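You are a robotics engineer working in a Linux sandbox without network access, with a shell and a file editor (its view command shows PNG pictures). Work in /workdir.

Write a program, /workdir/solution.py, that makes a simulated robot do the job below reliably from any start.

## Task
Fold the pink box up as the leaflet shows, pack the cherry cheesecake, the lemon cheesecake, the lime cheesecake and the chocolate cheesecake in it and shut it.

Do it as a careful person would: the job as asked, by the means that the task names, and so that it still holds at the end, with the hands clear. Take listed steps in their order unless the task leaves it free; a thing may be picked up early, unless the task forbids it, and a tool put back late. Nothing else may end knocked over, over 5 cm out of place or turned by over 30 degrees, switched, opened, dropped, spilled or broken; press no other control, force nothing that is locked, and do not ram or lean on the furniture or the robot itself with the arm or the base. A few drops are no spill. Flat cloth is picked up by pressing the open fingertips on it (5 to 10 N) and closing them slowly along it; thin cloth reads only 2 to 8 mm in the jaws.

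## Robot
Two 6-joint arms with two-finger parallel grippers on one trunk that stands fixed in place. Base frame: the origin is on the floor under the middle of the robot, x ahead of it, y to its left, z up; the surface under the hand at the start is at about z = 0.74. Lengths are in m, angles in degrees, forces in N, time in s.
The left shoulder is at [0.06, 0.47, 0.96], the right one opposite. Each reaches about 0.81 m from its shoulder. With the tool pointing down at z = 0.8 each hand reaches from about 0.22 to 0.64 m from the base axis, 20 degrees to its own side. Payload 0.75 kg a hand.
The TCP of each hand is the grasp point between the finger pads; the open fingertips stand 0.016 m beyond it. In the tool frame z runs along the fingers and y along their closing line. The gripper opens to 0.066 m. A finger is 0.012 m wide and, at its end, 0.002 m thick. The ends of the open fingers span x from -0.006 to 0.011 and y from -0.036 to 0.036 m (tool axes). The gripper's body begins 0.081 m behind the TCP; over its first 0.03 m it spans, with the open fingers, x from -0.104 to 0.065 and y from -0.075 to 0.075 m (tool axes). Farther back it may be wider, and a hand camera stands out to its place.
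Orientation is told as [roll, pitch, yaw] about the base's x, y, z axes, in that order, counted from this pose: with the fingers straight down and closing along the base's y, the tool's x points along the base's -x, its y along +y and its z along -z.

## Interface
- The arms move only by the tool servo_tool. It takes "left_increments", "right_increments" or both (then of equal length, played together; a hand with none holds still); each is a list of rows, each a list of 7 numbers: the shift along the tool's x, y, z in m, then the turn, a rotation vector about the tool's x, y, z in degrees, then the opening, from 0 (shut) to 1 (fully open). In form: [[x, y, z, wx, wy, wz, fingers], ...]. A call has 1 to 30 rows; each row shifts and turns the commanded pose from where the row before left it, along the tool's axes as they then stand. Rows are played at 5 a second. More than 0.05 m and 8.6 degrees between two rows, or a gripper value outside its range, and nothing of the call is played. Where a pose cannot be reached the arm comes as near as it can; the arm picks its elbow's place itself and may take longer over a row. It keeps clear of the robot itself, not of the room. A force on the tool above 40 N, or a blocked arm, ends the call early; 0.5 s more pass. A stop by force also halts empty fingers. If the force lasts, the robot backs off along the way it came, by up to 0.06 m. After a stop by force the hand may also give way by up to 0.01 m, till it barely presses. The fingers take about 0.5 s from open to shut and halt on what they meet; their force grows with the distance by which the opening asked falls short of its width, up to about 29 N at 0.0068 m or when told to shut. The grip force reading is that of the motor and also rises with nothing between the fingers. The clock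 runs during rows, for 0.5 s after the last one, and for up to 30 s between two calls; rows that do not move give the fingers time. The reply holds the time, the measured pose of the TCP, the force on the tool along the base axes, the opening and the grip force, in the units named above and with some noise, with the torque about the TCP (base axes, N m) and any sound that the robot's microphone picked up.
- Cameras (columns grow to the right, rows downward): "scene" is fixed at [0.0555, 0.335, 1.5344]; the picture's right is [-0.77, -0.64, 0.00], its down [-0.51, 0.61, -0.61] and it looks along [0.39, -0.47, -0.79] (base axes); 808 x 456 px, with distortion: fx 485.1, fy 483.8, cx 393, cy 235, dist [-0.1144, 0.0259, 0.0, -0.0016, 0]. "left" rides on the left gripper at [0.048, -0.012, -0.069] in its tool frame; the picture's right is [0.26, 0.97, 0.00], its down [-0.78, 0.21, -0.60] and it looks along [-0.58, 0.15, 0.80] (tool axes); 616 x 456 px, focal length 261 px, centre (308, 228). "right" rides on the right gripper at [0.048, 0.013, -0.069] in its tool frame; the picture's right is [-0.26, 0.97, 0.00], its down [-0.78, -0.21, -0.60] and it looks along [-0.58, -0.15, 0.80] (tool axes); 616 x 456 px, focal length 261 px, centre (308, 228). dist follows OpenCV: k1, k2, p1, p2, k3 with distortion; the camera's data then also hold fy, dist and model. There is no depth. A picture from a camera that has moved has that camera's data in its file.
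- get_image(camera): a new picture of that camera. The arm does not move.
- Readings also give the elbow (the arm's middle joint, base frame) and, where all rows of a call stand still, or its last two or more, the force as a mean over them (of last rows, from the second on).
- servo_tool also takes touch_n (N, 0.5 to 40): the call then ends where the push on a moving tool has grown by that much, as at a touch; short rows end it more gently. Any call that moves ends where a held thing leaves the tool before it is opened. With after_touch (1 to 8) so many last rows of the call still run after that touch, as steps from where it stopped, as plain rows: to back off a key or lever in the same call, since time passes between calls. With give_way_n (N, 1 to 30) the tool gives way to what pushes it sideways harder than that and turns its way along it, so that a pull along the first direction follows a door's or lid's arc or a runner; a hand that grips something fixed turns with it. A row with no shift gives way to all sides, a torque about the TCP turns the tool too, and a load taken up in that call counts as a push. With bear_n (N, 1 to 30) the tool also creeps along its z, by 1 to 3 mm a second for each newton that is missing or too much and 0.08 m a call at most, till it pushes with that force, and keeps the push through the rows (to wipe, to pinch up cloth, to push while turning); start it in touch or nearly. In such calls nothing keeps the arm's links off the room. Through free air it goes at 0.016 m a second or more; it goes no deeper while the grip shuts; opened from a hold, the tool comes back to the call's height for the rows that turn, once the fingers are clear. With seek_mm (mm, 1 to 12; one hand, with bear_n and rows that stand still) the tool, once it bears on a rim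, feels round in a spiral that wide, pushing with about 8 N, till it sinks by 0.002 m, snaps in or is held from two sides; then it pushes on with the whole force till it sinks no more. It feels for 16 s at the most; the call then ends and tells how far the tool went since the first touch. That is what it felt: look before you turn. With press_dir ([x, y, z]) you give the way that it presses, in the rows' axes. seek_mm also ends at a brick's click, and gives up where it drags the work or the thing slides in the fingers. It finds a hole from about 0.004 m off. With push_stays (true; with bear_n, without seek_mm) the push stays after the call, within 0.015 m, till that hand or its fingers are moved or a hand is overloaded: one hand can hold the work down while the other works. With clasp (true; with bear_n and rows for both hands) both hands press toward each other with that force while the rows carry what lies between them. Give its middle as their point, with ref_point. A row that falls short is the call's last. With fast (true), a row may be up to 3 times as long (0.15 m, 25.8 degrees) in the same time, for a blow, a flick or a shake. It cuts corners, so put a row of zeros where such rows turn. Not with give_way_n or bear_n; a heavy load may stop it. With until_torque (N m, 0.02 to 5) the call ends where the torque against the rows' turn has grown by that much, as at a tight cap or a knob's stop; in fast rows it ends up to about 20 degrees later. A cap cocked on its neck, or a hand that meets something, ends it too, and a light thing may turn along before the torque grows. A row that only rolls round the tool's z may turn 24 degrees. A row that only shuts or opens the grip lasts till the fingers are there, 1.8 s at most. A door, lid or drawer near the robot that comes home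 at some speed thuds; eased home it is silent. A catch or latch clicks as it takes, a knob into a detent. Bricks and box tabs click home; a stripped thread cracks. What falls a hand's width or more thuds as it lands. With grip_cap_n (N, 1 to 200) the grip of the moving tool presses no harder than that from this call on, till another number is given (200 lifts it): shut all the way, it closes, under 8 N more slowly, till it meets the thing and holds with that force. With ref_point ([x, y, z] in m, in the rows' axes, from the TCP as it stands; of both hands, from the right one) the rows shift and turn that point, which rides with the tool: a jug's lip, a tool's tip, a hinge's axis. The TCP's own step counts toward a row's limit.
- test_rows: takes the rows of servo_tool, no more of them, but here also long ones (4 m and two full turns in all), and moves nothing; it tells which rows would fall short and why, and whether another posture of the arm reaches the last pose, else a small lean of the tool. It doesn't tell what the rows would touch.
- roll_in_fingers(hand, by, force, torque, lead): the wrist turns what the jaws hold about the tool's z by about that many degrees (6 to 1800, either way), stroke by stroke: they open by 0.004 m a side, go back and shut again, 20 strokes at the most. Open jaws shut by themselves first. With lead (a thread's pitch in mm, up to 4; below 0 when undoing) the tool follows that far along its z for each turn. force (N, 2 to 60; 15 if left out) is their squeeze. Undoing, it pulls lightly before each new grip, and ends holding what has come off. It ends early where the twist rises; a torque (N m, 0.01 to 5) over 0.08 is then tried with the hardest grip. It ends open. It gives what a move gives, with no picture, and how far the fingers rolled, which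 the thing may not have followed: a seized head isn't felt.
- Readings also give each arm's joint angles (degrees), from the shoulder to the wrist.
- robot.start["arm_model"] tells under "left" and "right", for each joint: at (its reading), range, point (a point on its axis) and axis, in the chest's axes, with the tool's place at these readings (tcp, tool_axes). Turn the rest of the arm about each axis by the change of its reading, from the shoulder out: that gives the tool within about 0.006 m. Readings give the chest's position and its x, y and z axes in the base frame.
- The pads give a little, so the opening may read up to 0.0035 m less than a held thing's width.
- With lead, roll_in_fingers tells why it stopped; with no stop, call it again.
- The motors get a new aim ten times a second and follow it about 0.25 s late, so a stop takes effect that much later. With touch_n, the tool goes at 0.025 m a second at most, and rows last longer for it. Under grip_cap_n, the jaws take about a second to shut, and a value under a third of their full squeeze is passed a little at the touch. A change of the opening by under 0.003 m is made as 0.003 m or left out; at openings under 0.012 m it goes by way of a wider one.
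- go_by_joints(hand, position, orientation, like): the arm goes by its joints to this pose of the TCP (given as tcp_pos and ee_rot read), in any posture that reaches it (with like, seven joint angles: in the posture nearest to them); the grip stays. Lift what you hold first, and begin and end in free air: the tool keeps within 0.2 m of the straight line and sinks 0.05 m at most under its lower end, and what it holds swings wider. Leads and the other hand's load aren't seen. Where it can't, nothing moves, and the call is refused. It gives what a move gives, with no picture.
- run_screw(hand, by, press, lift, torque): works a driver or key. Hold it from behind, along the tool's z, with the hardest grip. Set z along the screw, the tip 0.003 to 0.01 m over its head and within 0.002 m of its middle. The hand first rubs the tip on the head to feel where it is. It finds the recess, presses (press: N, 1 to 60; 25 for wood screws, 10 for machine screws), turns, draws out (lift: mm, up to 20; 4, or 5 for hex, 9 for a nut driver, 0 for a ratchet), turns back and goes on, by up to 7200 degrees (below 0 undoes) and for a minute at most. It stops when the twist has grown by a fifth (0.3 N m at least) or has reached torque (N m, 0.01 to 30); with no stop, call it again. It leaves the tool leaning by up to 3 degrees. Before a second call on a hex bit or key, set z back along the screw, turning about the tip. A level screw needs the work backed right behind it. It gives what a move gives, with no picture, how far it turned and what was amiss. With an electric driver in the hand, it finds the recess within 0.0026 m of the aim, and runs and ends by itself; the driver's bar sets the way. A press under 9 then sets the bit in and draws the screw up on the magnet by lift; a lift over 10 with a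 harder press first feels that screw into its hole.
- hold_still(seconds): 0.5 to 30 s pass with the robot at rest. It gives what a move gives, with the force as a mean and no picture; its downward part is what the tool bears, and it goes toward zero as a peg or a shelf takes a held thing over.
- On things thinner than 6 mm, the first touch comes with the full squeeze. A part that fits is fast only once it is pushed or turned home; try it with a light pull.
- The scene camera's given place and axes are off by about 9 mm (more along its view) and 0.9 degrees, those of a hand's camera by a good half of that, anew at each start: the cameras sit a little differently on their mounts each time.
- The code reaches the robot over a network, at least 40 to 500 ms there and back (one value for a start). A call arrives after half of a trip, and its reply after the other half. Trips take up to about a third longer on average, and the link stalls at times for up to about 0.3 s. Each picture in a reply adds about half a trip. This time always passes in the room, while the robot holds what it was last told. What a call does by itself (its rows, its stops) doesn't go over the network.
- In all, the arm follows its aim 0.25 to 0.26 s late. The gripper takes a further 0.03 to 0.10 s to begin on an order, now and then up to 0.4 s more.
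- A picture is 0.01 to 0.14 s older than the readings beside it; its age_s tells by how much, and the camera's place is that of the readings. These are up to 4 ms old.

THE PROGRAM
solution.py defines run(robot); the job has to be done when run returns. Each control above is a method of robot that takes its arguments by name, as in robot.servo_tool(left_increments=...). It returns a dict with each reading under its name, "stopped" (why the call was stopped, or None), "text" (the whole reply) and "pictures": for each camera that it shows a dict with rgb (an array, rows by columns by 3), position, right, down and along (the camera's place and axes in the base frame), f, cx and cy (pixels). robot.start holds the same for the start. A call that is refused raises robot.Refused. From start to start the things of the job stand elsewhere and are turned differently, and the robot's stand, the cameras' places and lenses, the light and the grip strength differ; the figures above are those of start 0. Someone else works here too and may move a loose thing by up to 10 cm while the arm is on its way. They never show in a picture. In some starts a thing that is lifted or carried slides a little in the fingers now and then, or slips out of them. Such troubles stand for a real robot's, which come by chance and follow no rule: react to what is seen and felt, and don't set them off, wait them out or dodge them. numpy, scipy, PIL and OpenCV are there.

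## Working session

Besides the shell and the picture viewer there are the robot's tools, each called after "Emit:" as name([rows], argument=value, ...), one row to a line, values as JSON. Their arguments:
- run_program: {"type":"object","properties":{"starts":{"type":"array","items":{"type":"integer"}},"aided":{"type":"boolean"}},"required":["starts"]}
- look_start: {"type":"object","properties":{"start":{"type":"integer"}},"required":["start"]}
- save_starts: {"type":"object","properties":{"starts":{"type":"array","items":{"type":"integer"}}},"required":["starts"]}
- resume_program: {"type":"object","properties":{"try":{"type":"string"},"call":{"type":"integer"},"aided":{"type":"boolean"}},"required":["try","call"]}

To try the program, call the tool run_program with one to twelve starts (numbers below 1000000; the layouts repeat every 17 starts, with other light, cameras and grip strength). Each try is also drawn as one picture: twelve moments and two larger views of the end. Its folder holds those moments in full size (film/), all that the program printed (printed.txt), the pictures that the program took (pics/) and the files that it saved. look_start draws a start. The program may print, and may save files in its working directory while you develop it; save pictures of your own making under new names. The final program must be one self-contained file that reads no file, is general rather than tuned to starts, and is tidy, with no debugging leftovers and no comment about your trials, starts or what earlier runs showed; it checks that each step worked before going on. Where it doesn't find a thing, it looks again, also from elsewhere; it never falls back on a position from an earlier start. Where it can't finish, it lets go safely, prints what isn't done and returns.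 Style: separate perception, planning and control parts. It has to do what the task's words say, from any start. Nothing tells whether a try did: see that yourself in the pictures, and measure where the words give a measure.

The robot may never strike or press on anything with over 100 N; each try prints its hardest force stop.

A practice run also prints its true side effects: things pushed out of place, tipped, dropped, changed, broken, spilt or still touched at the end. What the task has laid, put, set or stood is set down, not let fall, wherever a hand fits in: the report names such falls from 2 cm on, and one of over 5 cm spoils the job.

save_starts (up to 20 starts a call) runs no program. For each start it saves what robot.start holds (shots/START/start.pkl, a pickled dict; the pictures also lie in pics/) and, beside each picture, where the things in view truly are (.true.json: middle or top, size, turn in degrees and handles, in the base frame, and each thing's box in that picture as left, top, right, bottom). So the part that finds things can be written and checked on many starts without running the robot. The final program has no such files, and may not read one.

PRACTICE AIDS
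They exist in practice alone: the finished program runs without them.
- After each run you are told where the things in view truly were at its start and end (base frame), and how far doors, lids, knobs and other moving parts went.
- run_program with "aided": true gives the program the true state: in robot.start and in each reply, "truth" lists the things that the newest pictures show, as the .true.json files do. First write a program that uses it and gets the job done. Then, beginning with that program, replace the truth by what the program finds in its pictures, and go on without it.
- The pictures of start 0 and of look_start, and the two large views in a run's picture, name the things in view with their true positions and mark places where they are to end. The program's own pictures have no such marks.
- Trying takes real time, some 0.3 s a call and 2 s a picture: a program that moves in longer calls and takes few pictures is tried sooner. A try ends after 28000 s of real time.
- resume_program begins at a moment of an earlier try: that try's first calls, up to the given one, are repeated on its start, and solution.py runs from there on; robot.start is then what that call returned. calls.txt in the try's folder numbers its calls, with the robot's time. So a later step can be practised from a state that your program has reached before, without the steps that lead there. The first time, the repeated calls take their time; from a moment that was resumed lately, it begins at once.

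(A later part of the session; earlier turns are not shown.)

```bash
cd /workdir; cat src/parts/p4_control.py
```

```text
# ==================================================================================================
# Control: the soft arms, and the calls to the robot
# ==================================================================================================

class Arm:
    """An arm's readings, its commanded pose, and a model of how its joints sag, rub and give."""

    STIFFNESS = np.array([165.0, 210, 300, 80, 150, 13])
    MOST_PUSH = 31                           # keeps the force reading under the robot's stop

    def __init__(self, start, hand):
        self.hand, self.kinematics = hand, Kinematics(start, hand)
        self.read(start)
        self.mount = inverse(self.reading) @ camera_pose(start['pictures'][hand])
        self.opening = self.width / MM
        self.way = np.zeros(6)               # in which each joint last moved, from -1 to 1
        self.holding = False                 # whether it would matter if the jaws lost their hold
        self.play = np.radians([0, 1.25, 0.35, 0, 0, 0, 0.17, 1.1, 0.47, 0.15, 0.25, 0.18, 2, 1.7])
        self.play_covariance = np.diag(np.radians(
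            [0.03, 0.25, 0.2, 0.1, 0.1, 0.05, 0.05, 0.25, 0.12, 0.05, 0.08, 0.05, 1, 0.5]) ** 2)
        self.stand_still()

    def read(self, reply):
        self.reading = tool_pose(reply, self.hand)
        joints = np.radians(reply[self.hand + '_joint angles'])[Kinematics.JOINTS]
        self.joints = self.kinematics.solve(self.reading, joints)[0]
        self.width = reply[self.hand + '_grip_width']

    def stand_still(self):
        """Take the measured pose as the commanded one."""
        self.commanded, self.aim, self.wrench = self.reading, self.joints, np.zeros(6)

    def lag(self, joints, way):
        """The matrix that takes the figures of sag and friction to reading less command."""
        far = norm(self.kinematics.stretch(self.kinematics.forward(joints))[:2]) - 0.45
        matrix = np.c_[np.eye(6), -np.diag(way), np.zeros((6, 2))]
        matrix[1, 12:] = far, -way[1] * far
        return matrix

    def command(self, joints, wrench):
        """The pose to command so that the joints come to these and the tool pushes with a wrench."""
        self.way = np.clip(self.way + (joints - self.aim) / np.radians(0.12), -1, 1)
        self.aim, self.wrench = joints, wrench
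        size = norm(wrench[:3])
        lag = self.lag(joints, self.way * (1 - 0.5 * min(1, size / 18))) @ self.play
        jacobian = self.kinematics.jacobian(joints)[1]
        if size > 1:
            friction = self.STIFFNESS * (self.lag(joints, np.zeros(6)) @ self.play - lag)
            rub = np.linalg.lstsq(jacobian.T, friction, rcond=1e-3)[0][:3] @ wrench[:3] / size
            wrench = wrench * min(1, max(10, self.MOST_PUSH - rub) / size)
        return self.kinematics.forward(joints - lag + jacobian.T @ wrench / self.STIFFNESS)

    def learn(self, before):
        """Refine the figures of sag and friction after a move through free air."""
        commanded, error = self.kinematics.solve(self.commanded, self.joints)
        moved = (self.joints - before) * self.way > np.radians(0.3)
        short = (self.aim - self.joints) * self.way > np.radians(0.05)
        use = (np.abs(self.way) > 0.99) & (moved | short)
        matrix = self.lag(self.joints, self.way)[use]
        surprise = (self.joints - commanded)[use] - matrix @ self.play
        if error > 1e-4 or not use.any() or np.abs(surprise).max() > np.radians(2):
            return
        drift = [0.01, 0.06, 0.04, 0.02, 0.02, 0.02, 0.01, 0.05, 0.03, 0.01, 0.01, 0.01, 0, 0]
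        covariance = self.play_covariance + np.diag(np.radians(drift) ** 2)
        noise = np.diag(np.radians([0.06, 0.15, 0.15, 0.1, 0.1, 0.15])[use] ** 2)
        gain = covariance @ matrix.T @ np.linalg.inv(matrix @ covariance @ matrix.T + noise)
        self.play = self.play + gain @ surprise
        self.play_covariance = covariance - gain @ matrix @ covariance


class Rig:
    """Moves the hands through keys and takes the pictures."""

    FULL_GRIP = 200

    def __init__(self, robot):
        self.robot = robot
        self.arms = {hand: Arm(robot.start, hand) for hand in HANDS}
        self.world = World(robot.start, self.arms)
        self.planner = Planner(self.world)
        self.goal = {hand: Key(self.world.tool(hand)) for hand in HANDS}
        self.clicks = 0

    def call(self, control, **arguments):
        try:
            reply = getattr(self.robot, control)(**arguments)
        except self.robot.Refused as refusal:
            raise Setback(f'{control} was refused: {refusal}') from refusal
        if control != 'get_image':
            for arm in self.arms.values():
                arm.read(reply)
        self.clicks += sum(line.count('click') for line in reply['text'].splitlines()
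                           if line.startswith('heard'))
        return reply

    def anchor(self, hand, commanded, joints):
        """Command a pose outright, in the posture nearest to these joints."""
        turn = Rotation.from_matrix(commanded[:3, :3] @ FINGERS_DOWN).as_euler('xyz', degrees=True)
        return self.call('go_by_joints', hand=hand, position=commanded[:3, 3].tolist(),
                         orientation=turn.tolist(),
                         like=np.degrees(np.insert(joints, 2, 0)).tolist())

    def check(self, reply, moving=()):
        """Halt the moving hands if a call was cut short; returns the reason if it is harmless."""
        reason = reply['stopped'] or ''.join(re.findall(r'.*out of reach.*', reply['text']))
        slipped = 'left the tool' in reason
        if not reason or slipped and not any(
                arm.holding and hand in reason for hand, arm in self.arms.items()):
            return reason
        for hand, arm in self.arms.items():
            if hand in moving:
                arm.stand_still()
                arm.commanded = arm.command(arm.joints, np.zeros(6))
                self.goal[hand] = Key(self.world.tool(hand))
            self.anchor(hand, arm.commanded, arm.joints)
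        raise (Slipped if slipped else Setback)(reason)

    def resume(self, poses=None):
        """Restore the commanded poses, which a harmless stop has dropped."""
        for hand, arm in self.arms.items():
            self.anchor(hand, (poses or {}).get(hand, arm.commanded), arm.joints)

    def look(self, camera):
        return self.world.picture(camera, self.call('get_image', camera=camera)['pictures'][camera])

    def wait(self, seconds):
        if self.check(self.call('hold_still', seconds=seconds)):
            self.resume()

    def gap(self, hand):
        """The opening that the jaws read, in millimetres."""
        return self.arms[hand].width / MM

    def error(self, hand):
        return apply(self.world.tool(hand), TIP) - self.goal[hand].tip

    def path(self, hand, keys, step, turn):
        """The tool's pose, its opening and its wrench for each row on the way through keys."""
        arm, last, path = self.arms[hand], self.goal[hand], []
        opening, wrench = arm.opening, arm.wrench
        for key in keys:
            opening = float(np.clip(opening if key.width is None else key.width, 0, OPEN))
            swing = rotvec(key.pose[:3, :3] @ last.pose[:3, :3].T)
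            shift, more = key.tip - last.tip, key.wrench - wrench
            count = int(np.ceil(max(norm(shift) / MM / step, np.degrees(norm(swing)) / turn,
                                    norm(more[:3]) / 6, key.rows, 1)))
            for part in np.arange(1, count + 1) / count:
                axes = rot(swing * part) @ last.pose[:3, :3]
                path.append((pose(axes, last.tip + shift * part - axes @ TIP), opening,
                             wrench + more * part))
            last, wrench = key, key.wrench
        joints = [arm.aim]
        for tool, _, _ in path:
            joints.append(self.planner.joints(hand, tool, joints[-1]))
        return [(q, opening, wrench) for q, (_, opening, wrench) in zip(joints[1:], path)]

    def rows(self, hand, path):
        """The rows that command a path, each with the pose that it ends at."""
        arm, rows = self.arms[hand], []
        for joints, opening, wrench in path:
            last, swing = arm.commanded, np.abs(joints - arm.aim).max()
            arm.commanded = arm.command(joints, wrench)
            arm.holding &= opening <= arm.opening
            arm.opening = opening
            change = inverse(last) @ arm.commanded
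            shift, turn = change[:3, 3], rotvec(change[:3, :3])
            count = int(max(norm(shift) / 0.049, np.degrees(norm(turn)) / 8.5, swing / 0.25)) + 1
            for i in range(count):
                row = np.r_[rot(-turn * i / count) @ shift / count, np.degrees(turn / count)]
                last = last @ pose(rot(turn / count), row[:3])
                rows.append((row.tolist() + [opening / OPEN], last))
        return rows

    def play(self, rows, options):
        """Play the hands' rows, which are equal in number, going on after harmless stops."""
        done, count = 0, max(map(len, rows.values()))
        while done < count:
            increments = {hand + '_increments': [row for row, _ in rows[hand][done:done + 30]]
                          for hand in rows}
            reason = self.check(self.call('servo_tool', **increments, **options), rows)
            stopped_in = re.search(r'row (\d+)', reason)
            done = min(count, done + (max(1, int(stopped_in[1])) if stopped_in else 30))
            if reason:
                self.resume({hand: rows[hand][done - 1][1] for hand in rows})

    def move(self, frame=None, step=30, turn=7, rest=1, grip=None, free=False, **keys):
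        """Take one hand or both through keys in a frame, by so many mm and degrees a row.

        rest rows of standing still follow. grip caps the jaws' force from now on. A free move
        touches nothing, so that the arms' play can be learnt from it.
        """
        frame = np.eye(4) if frame is None else frame
        keys = {hand: [key.on(frame) for key in (k if isinstance(k, list) else [k])]
                for hand, k in keys.items()}
        paths = {hand: self.path(hand, keys[hand], step, turn) for hand in keys}
        before = {hand: self.arms[hand].joints for hand in keys}
        rows = {hand: self.rows(hand, paths[hand]) for hand in keys}
        count = max(map(len, rows.values())) + rest
        for hand in keys:
            row, last = rows[hand][-1]
            rows[hand] += [([0.0] * 6 + row[6:], last)] * (count - len(rows[hand]))
            self.goal[hand] = Key(keys[hand][-1].pose)
        self.play(rows, {} if grip is None else {'grip_cap_n': grip})
        for hand in keys if free else ():
            self.arms[hand].learn(before[hand])

    def set_jaws(self, hand, width, grip=FULL_GRIP, rest=1):
        self.move(grip=grip, rest=rest, **{hand: self.goal[hand].jaws(width, rows=3)})

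    def grasp(self, hand, thing, widths, grip=FULL_GRIP, rest=1):
        """Shut the jaws on a thing that has to read between two widths."""
        self.set_jaws(hand, 0, grip, rest)
        if not widths[0] < self.gap(hand) < widths[1]:
            raise Setback(f'{thing} is not between the fingers')
        self.arms[hand].holding = True

    def jump(self, hand, key):
        """Go by the joints to a key in the base frame; this also fixes the commanded pose."""
        arm = self.arms[hand]
        before = arm.aim = arm.joints
        near = norm(key.tip - apply(self.world.tool(hand), TIP)) < 0.03
        joints = self.planner.joints(hand, key.pose, before) if near \
            else self.planner.posture(hand, key.pose)
        commanded = arm.command(joints, np.zeros(6))
        reply = self.anchor(hand, commanded, joints)
        arm.commanded, self.goal[hand] = commanded, Key(key.pose)
        if self.check(reply, [hand]):
            self.resume()
        arm.learn(before)

    def travel(self, hand, key, frame=None, lowest=0):
        """Go through free air to a key."""
        key = key if frame is None else key.on(frame)
        self.move(turn=8, free=True, **{hand: self.planner.route(hand, self.goal[hand], key, lowest)})
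        if norm(self.error(hand)) > 0.012:
            self.jump(hand, key)

    def approach(self, hand, keys, frame=None, tolerance=2):
        """Go straight through free air, and correct until the fingertips are at the last key."""
        self.move(frame, step=14, free=True, **{hand: keys})
        for _ in range(3):
            if norm(self.error(hand)) < tolerance * MM:
                break
            self.arms[hand].aim = self.arms[hand].joints
            self.move(free=True, **{hand: self.goal[hand]})

    def rebase(self, hand, key):
        """Take a key as the hand's goal, without counting the change as a move of its joints."""
        arm = self.arms[hand]
        arm.aim, self.goal[hand] = self.planner.joints(hand, key.pose, arm.joints), Key(key.pose)
```

```bash
cd /workdir; sed -n 1,345p src/parts/p5_job.py
```

```text
# ==================================================================================================
# The job: each step looks, acts and checks; after a setback it is taken up again from what is seen
# ==================================================================================================

class Job:
    """The steps of the leaflet, the packing and the shutting."""

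    TRIES = 5

    def __init__(self, robot):
        self.rig = Rig(robot)
        self.world, self.planner = self.rig.world, self.rig.planner
        self.uncalibrated = set(HANDS)
        self.pins = {}                       # hand -> the key with which it presses the card down
        self.doubts = {}                     # fold -> its range, while its angle is unconfirmed
        self.locked = False
        self.packed = {}                     # flavour -> spot
        self.tried = set()                   # cakes that have been reached for

    def steps(self):
        step = functools.partial
        return [('find the box and the cakes', self.survey),
                ('raise the two sides', self.raise_sides),
                ('fold the four ears', self.fold_ears),
                ('raise the front wall', self.raise_front),
                ('roll the inner wall over the ears', self.roll_front),
                ('raise the back wall', self.raise_back),
                ('fold the wings and the flap', self.fold_wings),
                *[(f'pack the {flavour} cheesecake', step(self.pack, flavour)) for flavour in FLAVOURS],
                ('shut the box', self.shut)]

    def run(self):
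        steps = self.steps()
        for number, (title, action) in enumerate(steps):
            if not self.persist(title, action):
                self.withdraw()
                print('Not done:', '; '.join(title for title, _ in steps[number:]))
                return
        self.withdraw()
        print('The box is folded, packed and shut.')

    def persist(self, title, action):
        for attempt in range(self.TRIES):
            try:
                if attempt:
                    self.recover()
                action()
                return True
            except Setback as setback:
                print(f'{title}: {setback}')
        return False

    # ---- Looking ---------------------------------------------------------------------------------

    def look(self, camera):
        picture = self.rig.look(camera)
        if camera in self.uncalibrated and self.rig.gap(camera) > OPEN - 12 \
                and self.world.fit_mount(picture):
            self.uncalibrated.discard(camera)
        return picture

    def glance(self, hand):
        """Look from close by just before acting; returns the box frame."""
        before = self.world.place
        self.world.nudge(1, 0.3)
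        if not self.world.follow([self.look(hand)]):
            raise Setback('the box is not as it was last seen')
        if norm(self.world.place[:2] - before[:2]) > 0.025:
            raise Setback('the box has moved')
        return self.world.box

    def inspect(self, hand, view):
        """Find the box's place and its doubtful folds from a viewpoint, or else from others."""
        self.go_to_view(hand, view)
        if not self.world.follow([self.look(hand)], self.doubts, anywhere=True):
            self.search_box()
        self.doubts = {}

    def go_to_view(self, hand, view):
        """Go to a viewpoint in the box frame, or as near to it as the arm reaches."""
        key = view.on(self.world.box)
        back = unit((self.rig.arms[hand].kinematics.shoulder - key.tip) * [1, 1, 0])
        options = [key.shifted(*back * distance) for distance in range(0, 200, 25)]
        self.rig.travel(hand, options[self.planner.choose(hand, [[k] for k in options], np.eye(4))[0]])

    def search_box(self):
        self.release()
        for left, right in zip(TABLE_VIEWS['left'], TABLE_VIEWS['right']):
            self.rig.travel('right', right)
            self.rig.travel('left', left)
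            pictures = [self.look(camera) for camera in ('right', 'left', 'scene')]
            if self.world.follow(pictures, self.doubts, anywhere=True):
                self.rig.travel('left', LEFT_PARK)
                return
        raise Setback('the box is not to be seen')

    def survey(self):
        rig, world = self.rig, self.world
        for left, right in zip(TABLE_VIEWS['left'], TABLE_VIEWS['right']):
            rig.jump('right', right)
            rig.jump('left', left)
            scene = self.look('scene')
            if world.find_blank([self.look('right'), scene]):
                break
        else:
            raise Setback('the flat box is not to be seen')
        self.inspect('right', ABOVE_BASE)
        picture = self.look('left')
        world.align(picture)
        world.board = find_board([(p, world.camera(p)[0]) for p in (picture, scene)])
        self.search_cakes(FLAVOURS)
        rig.travel('left', LEFT_PARK)

    def search_cakes(self, wanted):
        """Look the table over until these cakes have been seen."""
        best, heights = {}, (BOARD_SIZE[2] + CAKE_HEIGHT, CAKE_HEIGHT)
        for view in TABLE_VIEWS['left']:
            self.rig.travel('left', view)
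            picture = self.look('left')
            self.world.follow([picture])
            camera = self.world.camera(picture)[0]
            for height in heights:
                for sighting in find_cakes(picture, camera, TABLE + height * MM):
                    flavour = flavour_of(sighting.tint)
                    if flavour in wanted and sighting.score > best.get(flavour, 0):
                        best[flavour] = sighting.score
                        self.world.cakes[flavour] = fit_rim(picture, camera, sighting.top)[0]
            if len(best) == len(wanted):
                return
        raise Setback('no cheesecake seen of ' + ', '.join(set(wanted) - set(best)))

    # ---- Holding the box down, letting go and moving it ------------------------------------------

    def pin(self, hand, options, force):
        """Press the card on the table with a hand's fingertips, unless it already does so."""
        if any(self.pins.get(hand) is option for option in options):
            return
        self.release(hand)
        key = self.planner.pick(hand, options)
        self.rig.travel(hand, key.raised(65).jaws(OPEN), self.world.box)
        box = self.glance(hand)
        self.rig.approach(hand, key.raised(9), box)
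        self.pins[hand] = key
        self.rig.move(box, step=4, **{hand: [key.pressing(4), key.pressing(force)]})

    def release(self, *hands):
        """Take these hands, or both, off the card that they press."""
        for hand in hands or HANDS:
            if self.pins.pop(hand, None):
                goal = self.rig.goal[hand]
                self.rig.move(step=15, **{hand: [goal, goal.raised(85)]})

    def let_go(self):
        """Open the working hand and draw it back, then take the other one off the card."""
        for hand in HANDS:
            goal = self.rig.goal[hand]
            if hand not in self.pins and goal.tip[2] < TABLE + 0.14:
                wider = goal.jaws(min(OPEN, self.rig.gap(hand) + 16), rows=3)
                self.rig.move(step=12, grip=Rig.FULL_GRIP, **{hand: [wider, goal.backed(60)]})
        self.release()
        self.world.nudge(8, 3)

    def recover(self):
        self.let_go()
        if self.world.cakes:
            self.rig.travel('left', LEFT_PARK)
            self.inspect('right', ABOVE_LID if self.locked else ABOVE_BASE)

    def withdraw(self):
        """Leave the hands empty and clear of everything."""
        for action in (self.let_go, lambda: self.rig.travel('left', LEFT_PARK),
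                       lambda: self.rig.travel('right', TABLE_VIEWS['right'][0])):
            try:
                action()
            except Setback as setback:
                print(f'withdraw: {setback}')

    def bring_box(self, name, *later):
        """See to it that the box lies where a stage can be done, and later ones too if possible."""
        for _ in range(3):
            if self.planner.suits(name):
                return
            holds = [CREASES[side].astride(self.world.angle(side)) for side in ('side_r', 'side_l')
                     if self.world.angle(side) > 60]
            places = self.planner.places_near(name, turning=bool(holds))
            place, slack = self.planner.station((name, *later), places)
            if later and slack < 0.002:
                place, slack = self.planner.station([name], places)
            if place is None:
                raise Setback('there is no room to move the box within reach')
            if norm((place - self.world.place) * [1, 1, 0.15]) < 0.008:
                return
            self.release()
            holds = [key for key in holds if self.planner.can_slide('right', key, place)]
            if self.locked:
                self.slide_by_front(place)
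            elif holds:
                self.slide_by_side(place, holds[0])
            else:
                self.drag(place)

    def way_to(self, place):
        """Box frames from where the box lies to a place."""
        count = int(norm((place - self.world.place) * [1, 1, 0.2]) / 0.01) + 2
        return [on_table(p) for p in np.linspace(self.world.place, place, count)[1:]]

    def drag(self, place):
        """Draw the flat blank along under two fingertips."""
        self.pin('right', BASE_PINS['right'], 9)
        key = self.pins['right'].pressing(9)
        pull = 4 * unit(np.r_[place[:2] - self.world.place[:2], 0])
        keys = [key.on(box) for box in self.way_to(np.r_[place[:2], self.world.place[2]])]
        self.rig.move(right=[replace(k, force=k.force + pull) for k in keys])
        self.world.nudge(15, 6, np.r_[place[:2], self.world.place[2]])
        self.release()
        self.inspect('right', ABOVE_BASE)

    def slide_by_side(self, place, key):
        rig, world = self.rig, self.world
        rig.travel('left', LEFT_PARK)
        rig.travel('right', key.backed(50), world.box)
        rig.approach('right', key, self.glance('right'))
        rig.grasp('right', 'the card', (0.8, 6))
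        way = self.way_to(place)
        rig.move(right=[key.jaws(0).on(box) for box in way])
        world.nudge(8, 3, place)
        rig.move(way[-1], step=15, right=[key.jaws(40, rows=3), key.backed(60)])
        self.inspect('right', ABOVE_BASE)

    def grip_front(self, grip):
        """Take the finished front wall between the left fingers."""
        rig = self.rig
        key = self.planner.pick('left', [on_wall(22, 36, tilt) for tilt in (6, 10, 14)])
        self.inspect('left', BEFORE_FRONT)
        rig.travel('left', key.raised(55), self.world.box)
        rig.approach('left', key, self.glance('left'))
        rig.grasp('left', 'the front wall', (6, 16), grip, rest=3)
        return key

    def slide_by_front(self, place):
        key = self.grip_front(8)
        way = self.way_to(place)
        self.rig.move(left=[key.jaws(0).on(box) for box in way])
        self.world.nudge(6, 2, place)
        self.rig.move(way[-1], step=15, grip=Rig.FULL_GRIP, left=[key.jaws(36, rows=3), key.raised(70)])
        self.inspect('left', BEFORE_FRONT)

    # ---- Folding ---------------------------------------------------------------------------------

    def stand(self, crease, inset, roll):
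        """Set the standing finger on the card; returns the box frame as the finger felt it."""
        rig, box, key = self.rig, self.world.box, crease.key(inset, roll, OPEN)
        rig.approach('right', key.raised(7), box, tolerance=1)
        rig.move(box, step=3, right=[key.raised(1), key.pressing(5)])
        box = pose(position=np.clip(rig.error('right'), -0.004, 0.004)) @ box
        rig.rebase('right', key.on(box))
        rig.move(box, right=key.pressing(crease.PRESS))
        return box

    def pinch(self, crease, target):
        """Pinch a panel's edge once; returns how far towards a target the hold let it be folded."""
        rig, world, name = self.rig, self.world, crease.hinges[0]
        fold = max(0, world.angle(*crease.hinges))
        above = crease.key(*crease.start(fold), OPEN).raised(crease.length * sind(fold) + 25)
        rig.travel('right', above, world.box)
        self.glance('right')
        fold = max(0, world.angle(*crease.hinges))
        inset, roll = crease.start(fold)
        box = self.stand(crease, inset, roll)
        self.doubts[name] = 0, 110
        world.nudge(8, 2)
        low = fold - roll < 22
        stages = crease.lifting(inset, fold, roll) if low else crease.bending(inset, fold, roll, target)
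        world.expect(8, **{name: crease.rest(stages[-1][0])})
        try:
            (self.lift_edge if low else self.bend_panel)(crease, inset, stages, box)
        except Slipped:
            world.loosen(15, name)
        finally:
            self.unpinch(crease, inset, box)
        return stages[-1][0]

    def lift_edge(self, crease, inset, stages, box):
        """Squeeze a low panel's edge lightly and take it up by rolling the hand."""
        rig, rest = self.rig, crease.rest(stages[-1][0])
        keys = [crease.touching(inset, stage, crease.PRESS, 3).jaws(0) for stage in stages]
        rig.move(box, rest=3, grip=11 if stages[0][0] < crease.FLAT else 8, right=keys[0].jaws(0, 4))
        if rig.gap('right') < crease.width(inset, *stages[0]) - 12:
            raise Setback("the finger missed the card's edge")
        rig.arms['right'].holding = True
        rig.move(box, rest=4, right=keys[1:])
        rig.arms['right'].holding = False
        rig.move(box, right=[crease.touching(inset, stage, 16, 2).jaws(0)
                             for stage in stages[::-2] if stage[0] > rest])

    def bend_panel(self, crease, inset, stages, box):
        """Close the jaws over a panel and ease it back."""
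        rig, rest, keys = self.rig, crease.rest(stages[-1][0]), []
        for fold, roll in stages:
            key, over = crease.touching(inset, (fold, roll), crease.PRESS, 2), fold - roll - 85
            keys.append(key.jaws(key.width - np.clip(1 + over / 10, 1, 1.5)))
        rig.move(box, turn=4, rest=6, grip=Rig.FULL_GRIP, right=keys)
        back = [stage for stage in stages[-3::-2] if stage[0] > rest] or stages[:1]
        rig.move(box, right=[crease.touching(inset, stage, 14) for stage in back])

    def unpinch(self, crease, inset, box):
        """Open the jaws about the standing finger and lift them off the panel."""
        rig, rest = self.rig, self.world.angle(crease.hinges[0])
        roll = np.degrees(np.arcsin(rig.goal['right'].pose[:3, 2] @ box[:3, :3] @ crease.outward))
        upright = max(0, min(roll, rest - 60))
        width = min(OPEN, max(rig.arms['right'].opening, rig.gap('right')) + 4)
        wider = min(OPEN, max(width, crease.width(inset, rest, upright) + 12))
        loose, clear = crease.key(inset, roll, width), crease.key(inset, upright, wider)
        rig.move(box, step=15, grip=Rig.FULL_GRIP, right=[
            replace(loose.pressing(6), rows=2), loose.raised(4), replace(clear.raised(9), rows=3),
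            clear.raised(65)])

    def crease_up(self, name, stages, view, aim, enough, least):
        """Pinch a panel until it stays at an angle that is enough, or at last at the least one."""
        crease, reached = CREASES[name], 0
        target = 12 + aim / SET
        for pinches in range(8):
            angle = self.world.angle(*crease.hinges)
            if angle > (enough if pinches < 6 else least):
                return
            if reached == target:
                target += min(8, (aim - angle) / SET)
            self.bring_box(*stages)
            reached = self.pinch(crease, target)
            self.inspect('right', view)
        raise Setback('the panel does not stay up')

    def raise_sides(self):
        """Raise the far side first, unless the box has to be turned for it by the near one."""
        planner, names = self.planner, ['side_l', 'side_r']
        if self.world.angle('side_l') < 5 and not planner.suits('side_l') and planner.station(
                ['side_l'], planner.places_near('side_l', turning=False), 0.002)[1] < 0.002:
            names.reverse()
        for name in names:
            self.crease_up(name, [name], ABOVE_BASE, 88.5, 86, 82)

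    def twist(self, name):
        """Grip a panel by its faces, fold it over and ease it back to where it rests."""
```

```bash
cd /workdir; sed -n 346,640p src/parts/p5_job.py; cat src/devlog.py
```

```text
        rig, world, twist = self.rig, self.world, TWISTS[name]
        rig.travel('right', twist.key(world.folds).backed(45).jaws(26), world.box)
        box = self.glance('right')
        folds, rest = world.folds, rest_angle(twist.target, twist.held)
        rig.approach('right', twist.key(folds), box)
        self.doubts[name] = -20, 120
        world.nudge(4, 2)
        rig.grasp('right', 'the card', (0.8, 6))
        world.loosen(30, name)
        rig.move(box, rest=4, right=twist.sweep(folds, world.angle(name)))
        if rig.gap('right') < 0.8:
            raise Setback('the card slipped from the fingers')
        world.expect(4, **{name: rest})
        if twist.held:
            rig.wait(twist.held)
        back = twist.sweep(folds, rest)[-2::-1]
        rig.move(box, step=12, right=back + [back[-1].jaws(20, rows=3), back[-1].backed(45)])

    def fold_ears(self):
        def open_ears():
            return [ear for ear in EARS if self.world.angle(ear) < TWISTS[ear].least]

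        for ear in open_ears():
            self.bring_box('ears', 'front', 'roll')
            self.pin('left', FRONT_PINS[ear[-2:]], 14)
            self.twist(ear)
            self.world.loosen(2, 'side' + ear[-2:])
        self.release()
        self.rig.travel('left', LEFT_PARK)
        self.inspect('right', ABOVE_BASE)
        if open_ears():
            raise Setback('an ear has sprung back')

    def raise_front(self):
        rig, world = self.rig, self.world
        if world.angle('front') > 25:
            return
        self.crease_up('inner', ('front', 'roll'), ABOVE_FRONT, 25, 16, 14)
        self.bring_box('front', 'roll')
        self.pin('right', BASE_PINS['right'], 19)
        (above, low), wedge, away = front_scoop()
        rig.travel('left', above, world.box)
        box = self.glance('left')
        rig.approach('left', low, box)
        self.doubts.update(front=(0, 70), inner=(0, 60))
        rig.move(box, step=7, rest=4, left=wedge)
        rig.move(box, step=12, left=away)
        world.expect(6, front=35)
        world.loosen(4, 'inner', *EARS[::3])
        world.nudge(3, 1)
        self.inspect('left', BEFORE_FRONT)
        if world.angle('front') < 25:
            raise Setback('the front wall did not come up')

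    def roll_front(self):
        rig, world = self.rig, self.world
        if not self.locked:
            self.bring_box('roll')
            self.pin('right', BASE_PINS['right'], 19)
            rolls = [front_roll(tilt) for tilt in (30, 32, 34, 37, 40)]
            chosen = self.planner.choose('left', [sum(roll, []) for roll in rolls], world.box, 0)[0]
            begin, peck, ease, level, down = rolls[chosen]
            rig.clicks = 0
            rig.travel('left', begin[0].backed(25), world.box)
            box = self.glance('left')
            self.doubts.update(front=(0, 95), top=(0, 90), inner=(0, 130))
            rig.approach('left', begin, box)
            world.expect(15, front=55, top=15, inner=60)
            rig.move(box, step=7, rest=12, left=peck)
            rig.move(box, step=10, left=ease)
            rig.move(box, step=6, rest=3, left=level)
            rig.move(box, step=4, rest=3, left=down)
            self.release('right')
            self.lock(self.draw_in())
        self.rig.travel('right', ABOVE_LID, world.box)
        self.inspect('left', BEFORE_FRONT)
        if abs(world.angle('front') - 90) > 10:
            self.locked = False
            raise Setback('the front wall does not stand')

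    def draw_in(self):
        """Draw the box nearer by the half-rolled wall while the left hand comes upright."""
        place = self.planner.station(['lock'], self.planner.places_ahead('lock'), 0.008)[0]
        if place is None:
            raise Setback('there is no room to draw the box within reach')
        half = on_table((self.world.place + place) / 2)
        self.rig.move(step=8, turn=3, grip=Rig.FULL_GRIP, left=[
            straddling(-72, 27, 18, 17).on(half), straddling(-73, 22, 9, 14).on(on_table(place))])
        self.world.nudge(4, 1, place)
        return self.world.box

    def lock(self, box):
        """Squeeze the double wall and press on its top until the tabs click."""
        rig, world = self.rig, self.world
        world.expect(5, front=90, top=45, inner=120, side_l=87, side_r=87)
        shut, eased = (replace(on_wall(20, width), rows=3) for width in (0, 13))
        rig.move(box, rest=3, left=shut)
        if not 6 < rig.gap('left') < 16:
            raise Setback('the double wall is not between the fingers')
        if not rig.clicks:
            rig.move(box, rest=2, left=eased)
            rig.travel('right', on_ridge(-10, 100), box)
            rig.move(box, step=14, right=[on_ridge(-77, 75), on_ridge(-77, 63)])
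            for force in (10, 17, 24, 24):
                if not rig.clicks:
                    rig.move(box, step=2, rest=2, left=eased, right=on_ridge(-76, 53, (1, -force)))
                    rig.move(box, rest=4, left=shut)
            rig.move(box, step=12, right=[on_ridge(-74, 56), on_ridge(-70, 75), on_ridge(0, 110)])
        if not rig.clicks:
            world.expect(15, front=70, top=40, inner=90)
            raise Setback('the tabs did not click')
        self.locked = True
        world.expect(1, front=90, side_l=89, side_r=89, **dict.fromkeys(EARS, 90))
        world.expect(3, top=77, inner=102)
        self.doubts = {'front': (40, 95)}
        rig.move(box, step=15, grip=Rig.FULL_GRIP, left=[on_wall(20, 28).jaws(28, rows=3), on_wall(80, 28)])

    def raise_back(self):
        """Tip the box so that the right hand gets under the lid, and swing lid and back wall up."""
        rig, world = self.rig, self.world
        if world.angle('back') > 25:
            return
        self.bring_box('back', 'wings')
        self.inspect('right', ABOVE_LID)
        wall = self.grip_front(Rig.FULL_GRIP).jaws(0)
        box = world.box
        self.doubts.update(back=(0, 70), lid=(-10, 40))
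        rig.travel('right', beyond_flap(345, 30), box)
        rig.move(box, turn=4, left=[wall.on(tipped(part * TIPPING)) for part in np.arange(1, 5) / 4])
        rig.move(box, step=12, right=beyond_flap(288, 22))
        rig.move(box, left=[wall.on(tipped(angle)) for angle in np.linspace(TIPPING, 0, 8)[1:]],
                 right=[under_flap(40 - angle, 0).on(tipped(angle))
                        for angle in np.linspace(TIPPING, 0, 8)[1:]])
        world.expect(8, back=36, lid=10)
        world.nudge(4, 1.5)
        rig.move(box, rest=3, right=[under_flap(angle, 8) for angle in range(41, 91, 7)])
        rig.move(box, rest=18, right=[under_flap(91, angle) for angle in (15, 22, 30)])
        rig.move(box, right=[under_flap(91, 20), under_flap(91, 10),
                             *[under_flap(angle, 5) for angle in range(85, 29, -8)],
                             behind(280, 125), beyond_flap(360, 90)])
        rig.move(box, step=15, left=[wall.jaws(30, rows=3), wall.jaws(30).raised(60)])
        self.inspect('right', ABOVE_LID)
        if world.angle('back') < 25:
            raise Setback('the back wall did not come up')

    def fold_wings(self):
        def unfolded():
            return [name for name in (*WINGS, 'flap') if self.world.angle(name) < TWISTS[name].least]

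        for name in unfolded():
            self.bring_box('wings')
            self.pin('left', BASE_PINS['left'], 15)
            self.doubts.update(back=(0, 60), lid=(-10, 40))
            self.twist(name)
            if name == 'flap':
                self.world.expect(6, back=min(self.world.angle('back'), 19))
            self.world.loosen(4, 'back', 'lid', 'flap', *WINGS)
            self.inspect('right', ABOVE_LID)
        if unfolded():
            raise Setback('a wing or the flap has sprung back')
        self.release()

    # ---- Packing and shutting --------------------------------------------------------------------

    def see_cake(self, flavour, near, reach):
        """The middle of a cake's top, seen by the left hand within reach of a point; or None."""
        picture = self.look('left')
        self.world.follow([picture])
        camera = self.world.camera(picture)[0]
        guesses = [s.top for s in find_cakes(picture, camera, near[2], near[:2] - reach - 0.03,
                                             near[:2] + reach + 0.03) if flavour_of(s.tint) == flavour]
        for guess in guesses + [near]:
            top, share = fit_rim(picture, camera, guess)
            if share > 0.4 and norm(top[:2] - near[:2]) < reach:
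                return top
        return None

    def free_spot(self, flavour):
        """Far cakes have to be held with leaning fingers, which suits the back row."""
        shoulder = self.rig.arms['left'].kinematics.shoulder
        waiting = sorted((name for name in FLAVOURS if name not in self.packed),
                         key=lambda name: -norm(self.world.cakes[name] - shoulder))
        return [spot for spot in SPOTS if spot not in self.packed.values()][waiting.index(flavour)]

    def pack(self, flavour):
        rig, world = self.rig, self.world
        self.bring_box('pack')
        if flavour in self.tried or not self.packed:
            self.search_cakes([name for name in FLAVOURS if name not in self.packed])
        self.tried.add(flavour)
        spot = self.free_spot(flavour)
        least = self.planner.spot_tilt(spot)
        tilt, heading = self.planner.cake_grasp(flavour, least)
        top = world.cakes[flavour]
        rig.travel('left', on_cake(top, tilt, heading, OPEN).raised(60))
        for height, reach in ((28, 0.03), (0, 0.01)):
            top = self.see_cake(flavour, top, reach)
            if top is None:
                raise Setback('the cake is not where it was seen')
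            world.cakes[flavour] = top
            key = on_cake(top, tilt, heading, OPEN)
            if height:
                rig.approach('left', key.raised(height), tolerance=1.5)
        rig.move(step=8, free=True, left=key)
        rig.grasp('left', 'the cake', (34, 50), grip=4, rest=8)
        del world.cakes[flavour]
        rig.move(step=12, left=key.jaws(0).raised(45))

        key = on_cake(spot_top(spot), max(least, min(tilt, most_tilt(spot))), 90, 0)
        rig.travel('left', key.raised(62), world.box, lowest=70)
        box = self.glance('left')
        if rig.gap('left') < 30:
            raise Setback('the cake slipped from the fingers')
        rig.approach('left', key.raised(30), box, tolerance=1.5)
        rig.move(box, step=7, rest=2, left=key.raised(-1))
        rig.move(box, left=key.raised(-1).jaws(55, rows=3))
        rig.move(box, step=12, left=key.jaws(55).raised(75))
        world.nudge(2, 1)
        top = self.see_cake(flavour, apply(box, spot_top(spot) + 0.0025 * UP), 0.015)
        if top is None:
            raise Setback('the cake is not on its spot')
        self.packed[flavour] = spot

    def swing_lid(self):
        """Scoop the lid up from behind and lean it over until the flap hangs above the front wall."""
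        rig, world = self.rig, self.world
        box, back, lid = world.box, world.angle('back'), world.angle('lid')
        _, y, z = card_point('lid', 0, 276.2, 0, back=back, lid=lid)
        under = max(12, z - 50)
        rig.travel('right', behind(y + 30, z + 50, OPEN), box)
        rig.move(box, free=True, right=[behind(y + 25, under, OPEN), behind(y - 15, under, OPEN)])
        self.doubts.update(back=(0, 95), lid=(0, 95))
        rig.move(box, step=15, right=[behind_lid(angle, lid, 128, (angle - 90) / 5)
                                      for angle in np.linspace(back, 90, 9)])
        rig.move(box, step=10, right=[
            behind_lid(90, angle, np.interp(angle, (10, 67), (128, 62)), force=angle / 22)
            for angle in np.linspace(min(lid + 8, 67), 67, 8)])
        world.expect(2, back=89)
        world.expect(4, lid=67)
        world.nudge(4, 1)

    def tuck(self):
        """Bend the flap in behind the front wall and press the lid down; the right hand backs the box."""
        rig, world = self.rig, self.world
        flap = world.angle('flap')
        rig.travel('left', on_flap(23, flap, 30, back=90), world.box)
        box = self.glance('left')
        rig.approach('left', on_flap(23, flap, 8, back=90), box)
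        rig.move(box, step=5, left=on_flap(23, flap + 5))
        rig.approach('right', [behind_lid(90, 67, 62, -25), behind(100, 90, OPEN),
                               behind(94, 38, OPEN, at=(5, 0, 0))], box)
        backing = [behind(84, 38, OPEN, force=(0, -force, 0), at=(5, 0, 0)) for force in (1, 2.5)]
        rig.move(box, step=5, right=backing[0])
        self.doubts['flap'] = 0, 110
        rig.move(box, step=5, rest=3, right=backing[1],
                 left=[on_flap(23, angle, force=(angle - 55) / 20) for angle in (70, 80, 90, 100, 106)])
        rig.move(box, rest=3, left=[on_flap(slope, np.interp(slope, (12, 17), (100, 106)), force=2.5)
                                    for slope in (20, 17, 14, 12)])
        rig.move(box, turn=5, rest=3, left=[on_lid(11, 30, 30, 2), on_lid(10, 10, 32, 2), on_lid(9, 3, 32, 2)])
        rig.move(box, step=4, rest=12, left=[on_lid(5, 3, 32, 3), on_lid(1, 3, 32, 5), on_lid(0, 3, 32, 12)])
        rig.move(box, step=6, left=[on_lid(0, 3, 32, off=5), on_lid(0, 3, 32, off=50)],
                 right=behind(110, 70, OPEN))
        world.expect(2, back=87, lid=92, flap=88)
        world.nudge(4, 1)

    def is_shut(self):
        angle = self.world.angle
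        return angle('back') > 80 and angle('back', 'lid') > 174 and angle('flap') > 70

    def shut(self):
        rig, world = self.rig, self.world
        if not self.is_shut():
            self.bring_box('pack')
            self.go_to_view('left', BEFORE_FRONT)
            self.inspect('right', ABOVE_LID)
            self.swing_lid()
            self.inspect('left', BEFORE_FRONT)
            self.tuck()
            self.inspect('left', BEFORE_FRONT)
        if not self.is_shut():
            raise Setback('the lid is not down')
        rig.travel('left', on_front_edge(90), world.box)
        box = self.glance('left')
        rig.approach('left', on_front_edge(61), box, tolerance=1)
        rig.move(box, step=3, rest=3, left=[on_front_edge(54, 4), on_front_edge(52, 24)])
        rig.wait(25)
        rig.move(box, step=10, left=[on_front_edge(54), on_front_edge(100)])
        self.doubts.update(back=(40, 95), lid=(40, 95))
        self.inspect('left', BEFORE_FRONT)
        if not self.is_shut():
            raise Setback('the lid has come up again')


def run(robot):
    Job(robot).run()
"""development wrapper: logs beside the final program, which itself ignores the truth"""
import os
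os.environ['OMP_NUM_THREADS']='1'
import sys,pickle,glob,time,traceback,copy
import final as F
from final import *
cv2.setNumThreads(1)
try:
    import threadpoolctl;threadpoolctl.threadpool_limits(1)
except Exception:pass
SHORT={'right side':'side_r','left side':'side_l','right back ear':'back_ear_r','left back ear':'back_ear_l','right front ear':'front_ear_r','left front ear':'front_ear_l','back wall':'back','front wall':'front','inner wall':'inner','wall top':'top','lid':'lid','lid flap':'flap','right lid wing':'wing_r','left lid wing':'wing_l'}
AB=dict(side_r='sR',side_l='sL',back_ear_r='bR',back_ear_l='bL',front_ear_r='fR',front_ear_l='fL',wing_r='wR',wing_l='wL',front='F',top='T',inner='I',back='B',lid='L',flap='P')
G=dict(t=0,calls=0,truth=[],known={},f=None)
def log(*a):
    if G['f']:print('%4.0f c%d'%(G['t'],G['calls']),*a,file=G['f'],flush=True)
def brief(o):return ' '.join(f'{AB[n]}{o[n]:.0f}' for n in AB if n in o and abs(o[n])>2.5)
def true_folds(tr):return {SHORT[t['name'][9:]]:t['now'] for t in tr if t['name'][9:] in SHORT}
def where(depth=2):
    st=[f for f in traceback.extract_stack() if f.filename.endswith('final.py')]
    st=[f for f in st if f.name not in('run','persist','move','follow','adopt','call','check','look')]
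    return '.'.join(f.name for f in st[-3:])
def ints(v):return '['+' '.join('%.0f'%x for x in v)+']'
def compare(w):
    tr=G['truth'];tf=true_folds(tr);e={n:w.angle(n) for n in AB};b=[t for t in tr if t['name']=='pink box']
    s='E'+ints(w.place*[1e3,1e3,57.3])+' '+brief(e)
    if b:s+=' | T'+ints([b[0]['centre'][0]*1e3,b[0]['centre'][1]*1e3,b[0]['yaw']%360])+(' tilt%d'%b[0]['tilt'] if b[0]['tilt'] else '')
    bad={n:v for n,v in tf.items() if abs(v-e[n])>3.5}
    return s+(' OFF '+' '.join(f'{AB[n]}{v:.0f}' for n,v in bad.items()) if bad else '')
def overlay(w,p,state=None,z=1):
    state=w.state if state is None else state
    o=np.clip(p.colour[...,::-1]*1.15,0,255).astype(np.uint8);o=cv2.resize(o,None,fx=z,fy=z)
    L=outline(p,inverse(on_table(state[w.PLACE]))@w.camera(p,state)[0],BLANK.frames(state[w.FOLDS:]))
    for uv,ou in zip(L.pixel,L.outer):cv2.circle(o,tuple(((uv+.5)*z-.5).round().astype(int).tolist()),1,(0,255,0) if ou else (255,255,0),-1)
    return o
def wrap(cls,name):
    def deco(fn):
        old=getattr(cls,name);setattr(cls,name,lambda s,*a,**k:fn(old,s,*a,**k))
    return deco
def install():
    @wrap(Rig,'call')
    def _(old,s,control,**k):
        try:r=old(s,control,**k)
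        except Setback as e:log('REFUSED',e);raise
        G['calls']+=1;G['t']=r.get('t',G['t']);G['last']=r;G['lastm']=r if control!='get_image' else G.get('lastm')
        if r.get('truth') and control=='get_image':G['truth']=r['truth']
        extra=[l for l in r['text'].split('\n') if l and not l.startswith(('left_','right_','chest','t:','left joints','right joints','truth','stops so far','taken'))]
        extra=[l for l in extra if l!='taken']
        if extra:log('  !',where(),' / '.join(extra)[:260])
        return r
    @wrap(Rig,'look')
    def _(old,s,camera):
        p=old(s,camera);p.call=G['calls'];d=dict(G['last']['pictures'][camera]);d['rgb']=cv2.imencode('.png',np.asarray(d['rgb'],np.uint8))[1];p.data=d;return p
    @wrap(Rig,'move')
    def _(old,s,*a,**k):
        try:old(s,*a,**k)
        finally:
            B=s.world.box;r=G.get('lastm') or {}
            for h in HANDS:
                if h in k and r.get(h+'_force'):log('    m',where(),h[0],'tip',ints(apply(inverse(B),apply(s.world.tool(h),TIP))*1e3),'err',ints(s.error(h)@B[:3,:3]*1e3),'F',ints(np.array(r.get(h+'_mean force',r[h+'_force']))@B[:3,:3]),'w%.1f sq%.0f'%(s.gap(h),r[h+'_grip_force']))
            if G.get('probe') and re.search(G['probe'],where()) and not sys.exc_info()[0] and not k.get('free'):
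                s.call('get_image',camera='scene');log('      probe',brief(true_folds(G['truth'])))
    @wrap(World,'adopt')
    def _(old,s,fit):
        G['fit']=fit;return old(s,fit)
    def looked(old,s,pics,*a,**k):
        ps=pics if isinstance(pics,list) else [pics];before=copy.deepcopy(s);t0=time.process_time()
        ok=old(s,pics,*a,**k);f=G['fit'];n=ps[0].call
        pickle.dump((before,[(p.camera,p.call,p.joints,p.data) for p in ps],a,k,G['truth']),open(f'w{n:04d}.pkl','wb'))
        o=overlay(s,ps[0],f.state);cv2.putText(o,f'{n} {where()[-30:]} {"" if ok else "BAD"}',(5,20),0,.6,(255,255,255),2);cv2.imwrite(f'v{n:04d}.jpg',o)
        log('  see',where(),ps[0].camera[0],'ok' if ok else 'BAD',f'{f.matched}/{f.edges} s{f.stray:.3f} c{f.cover:.0f} {time.process_time()-t0:.1f}s',compare(s));return ok
    for n in('follow','align','find_blank'):wrap(World,n)(looked)
    @wrap(World,'fit_mount')
    def _(old,s,p):
        ok=old(s,p);log('  mount',p.camera,ok,ints(s.state[s.MOUNT[p.camera]]*1e3));return ok
    @wrap(Planner,'station')
    def _(old,s,names,places,*a):
        t0=time.process_time();r=old(s,names,places,*a)
        if len(places)>1:log('  station',names,None if r[0] is None else ints(r[0]*[1e3,1e3,57.3]),'%.0f'%(r[1]*1e3),'%.1fs'%(time.process_time()-t0))
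        return r
    def cakes():return ' '.join(t['name'][:3]+ints(np.array(t['centre'])*1e3)+('tilt%d'%t['tilt'] if t['tilt']>3 else '') for t in G['truth'] if t['name'].endswith('cheesecake'))
    @wrap(Job,'see_cake')
    def _(old,s,fl,*a):
        r=old(s,fl,*a);log('  cake',fl,None if r is None else ints(r*1e3),'| T',cakes());return r
    @wrap(Job,'search_cakes')
    def _(old,s,*a):
        try:old(s,*a)
        finally:log('  cakes',' '.join(k[:3]+ints(v*1e3) for k,v in s.world.cakes.items()),'board',None if s.world.board is None else ints(s.world.board*[1e3,1e3,57.3]),'| T',cakes())
    def save(s,tag):
        r=s.rig.robot;s.rig.robot=None
        try:pickle.dump((s,G['step'],G['calls'],G['t']),open(f'job_c{G["calls"]:04d}_t{G["t"]:.1f}_{tag}.pkl','wb'))
        finally:s.rig.robot=r
    @wrap(Job,'persist')
    def _(old,s,title,action):
        G['step']=G['titles'].index(title);log('STEP',title,time.strftime('%X'),'cpu %.0f'%time.process_time());save(s,'step')
        if G.get('until') and title.startswith(G['until']):raise SystemExit
        def act():
            try:action()
            except Setback as e:log('SETBACK',title,':',e,'@',' '.join(f'{f.name}:{f.lineno}' for f in traceback.extract_tb(e.__traceback__) if f.filename.endswith('final.py'))[-150:]);G['setbacks']=G.get('setbacks',0)+1;raise
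        return old(s,title,act)
    @wrap(Job,'recover')
    def _(old,s):
        save(s,'recover')
        if G.get('setbacks',0)>G.get('patience',99):raise SystemExit
        try:old(s)
        except Setback as e:log('SETBACK in recover:',e,'@',' '.join(f'{f.name}:{f.lineno}' for f in traceback.extract_tb(e.__traceback__) if f.filename.endswith('final.py'))[-150:]);G['setbacks']=G.get('setbacks',0)+1;raise
def main(robot,until=None,patience=99,prepare=None,probe=None):
    G['probe']=probe
    G['f']=open('out.txt','w');G['until']=until;G['patience']=patience;install();F.print=lambda *a:log('PRINT',*a)
    st=robot.start;first=0;rec=False
    try:
        if st['t']>0:
            for f in sorted(glob.glob(f'/workdir/runs/*/job_*_t{st["t"]:.1f}_*.pkl'))[::-1]:
                job,first,G['calls'],G['t']=pickle.load(open(f,'rb'));rec='recover' in f
                if all(norm(job.rig.arms[h].reading[:3,3]-st[h+'_tcp_pos'])<0.0015 for h in HANDS):break
            else:raise RuntimeError('no pickle')
            log('resumed',f);job.rig.robot=robot
        else:job=Job(robot)
        steps=job.steps();G['titles']=[t for t,_ in steps];G['step']=first
        Job.steps=(lambda old:lambda s:old(s)[first:])(Job.steps)
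        if prepare:prepare(job)
        if rec:job.recover()
        job.run()
    except SystemExit:log('EXIT')
    except Exception:log('CRASH',traceback.format_exc())
    log('END',time.strftime('%X'),'cpu %.0f'%time.process_time())
```

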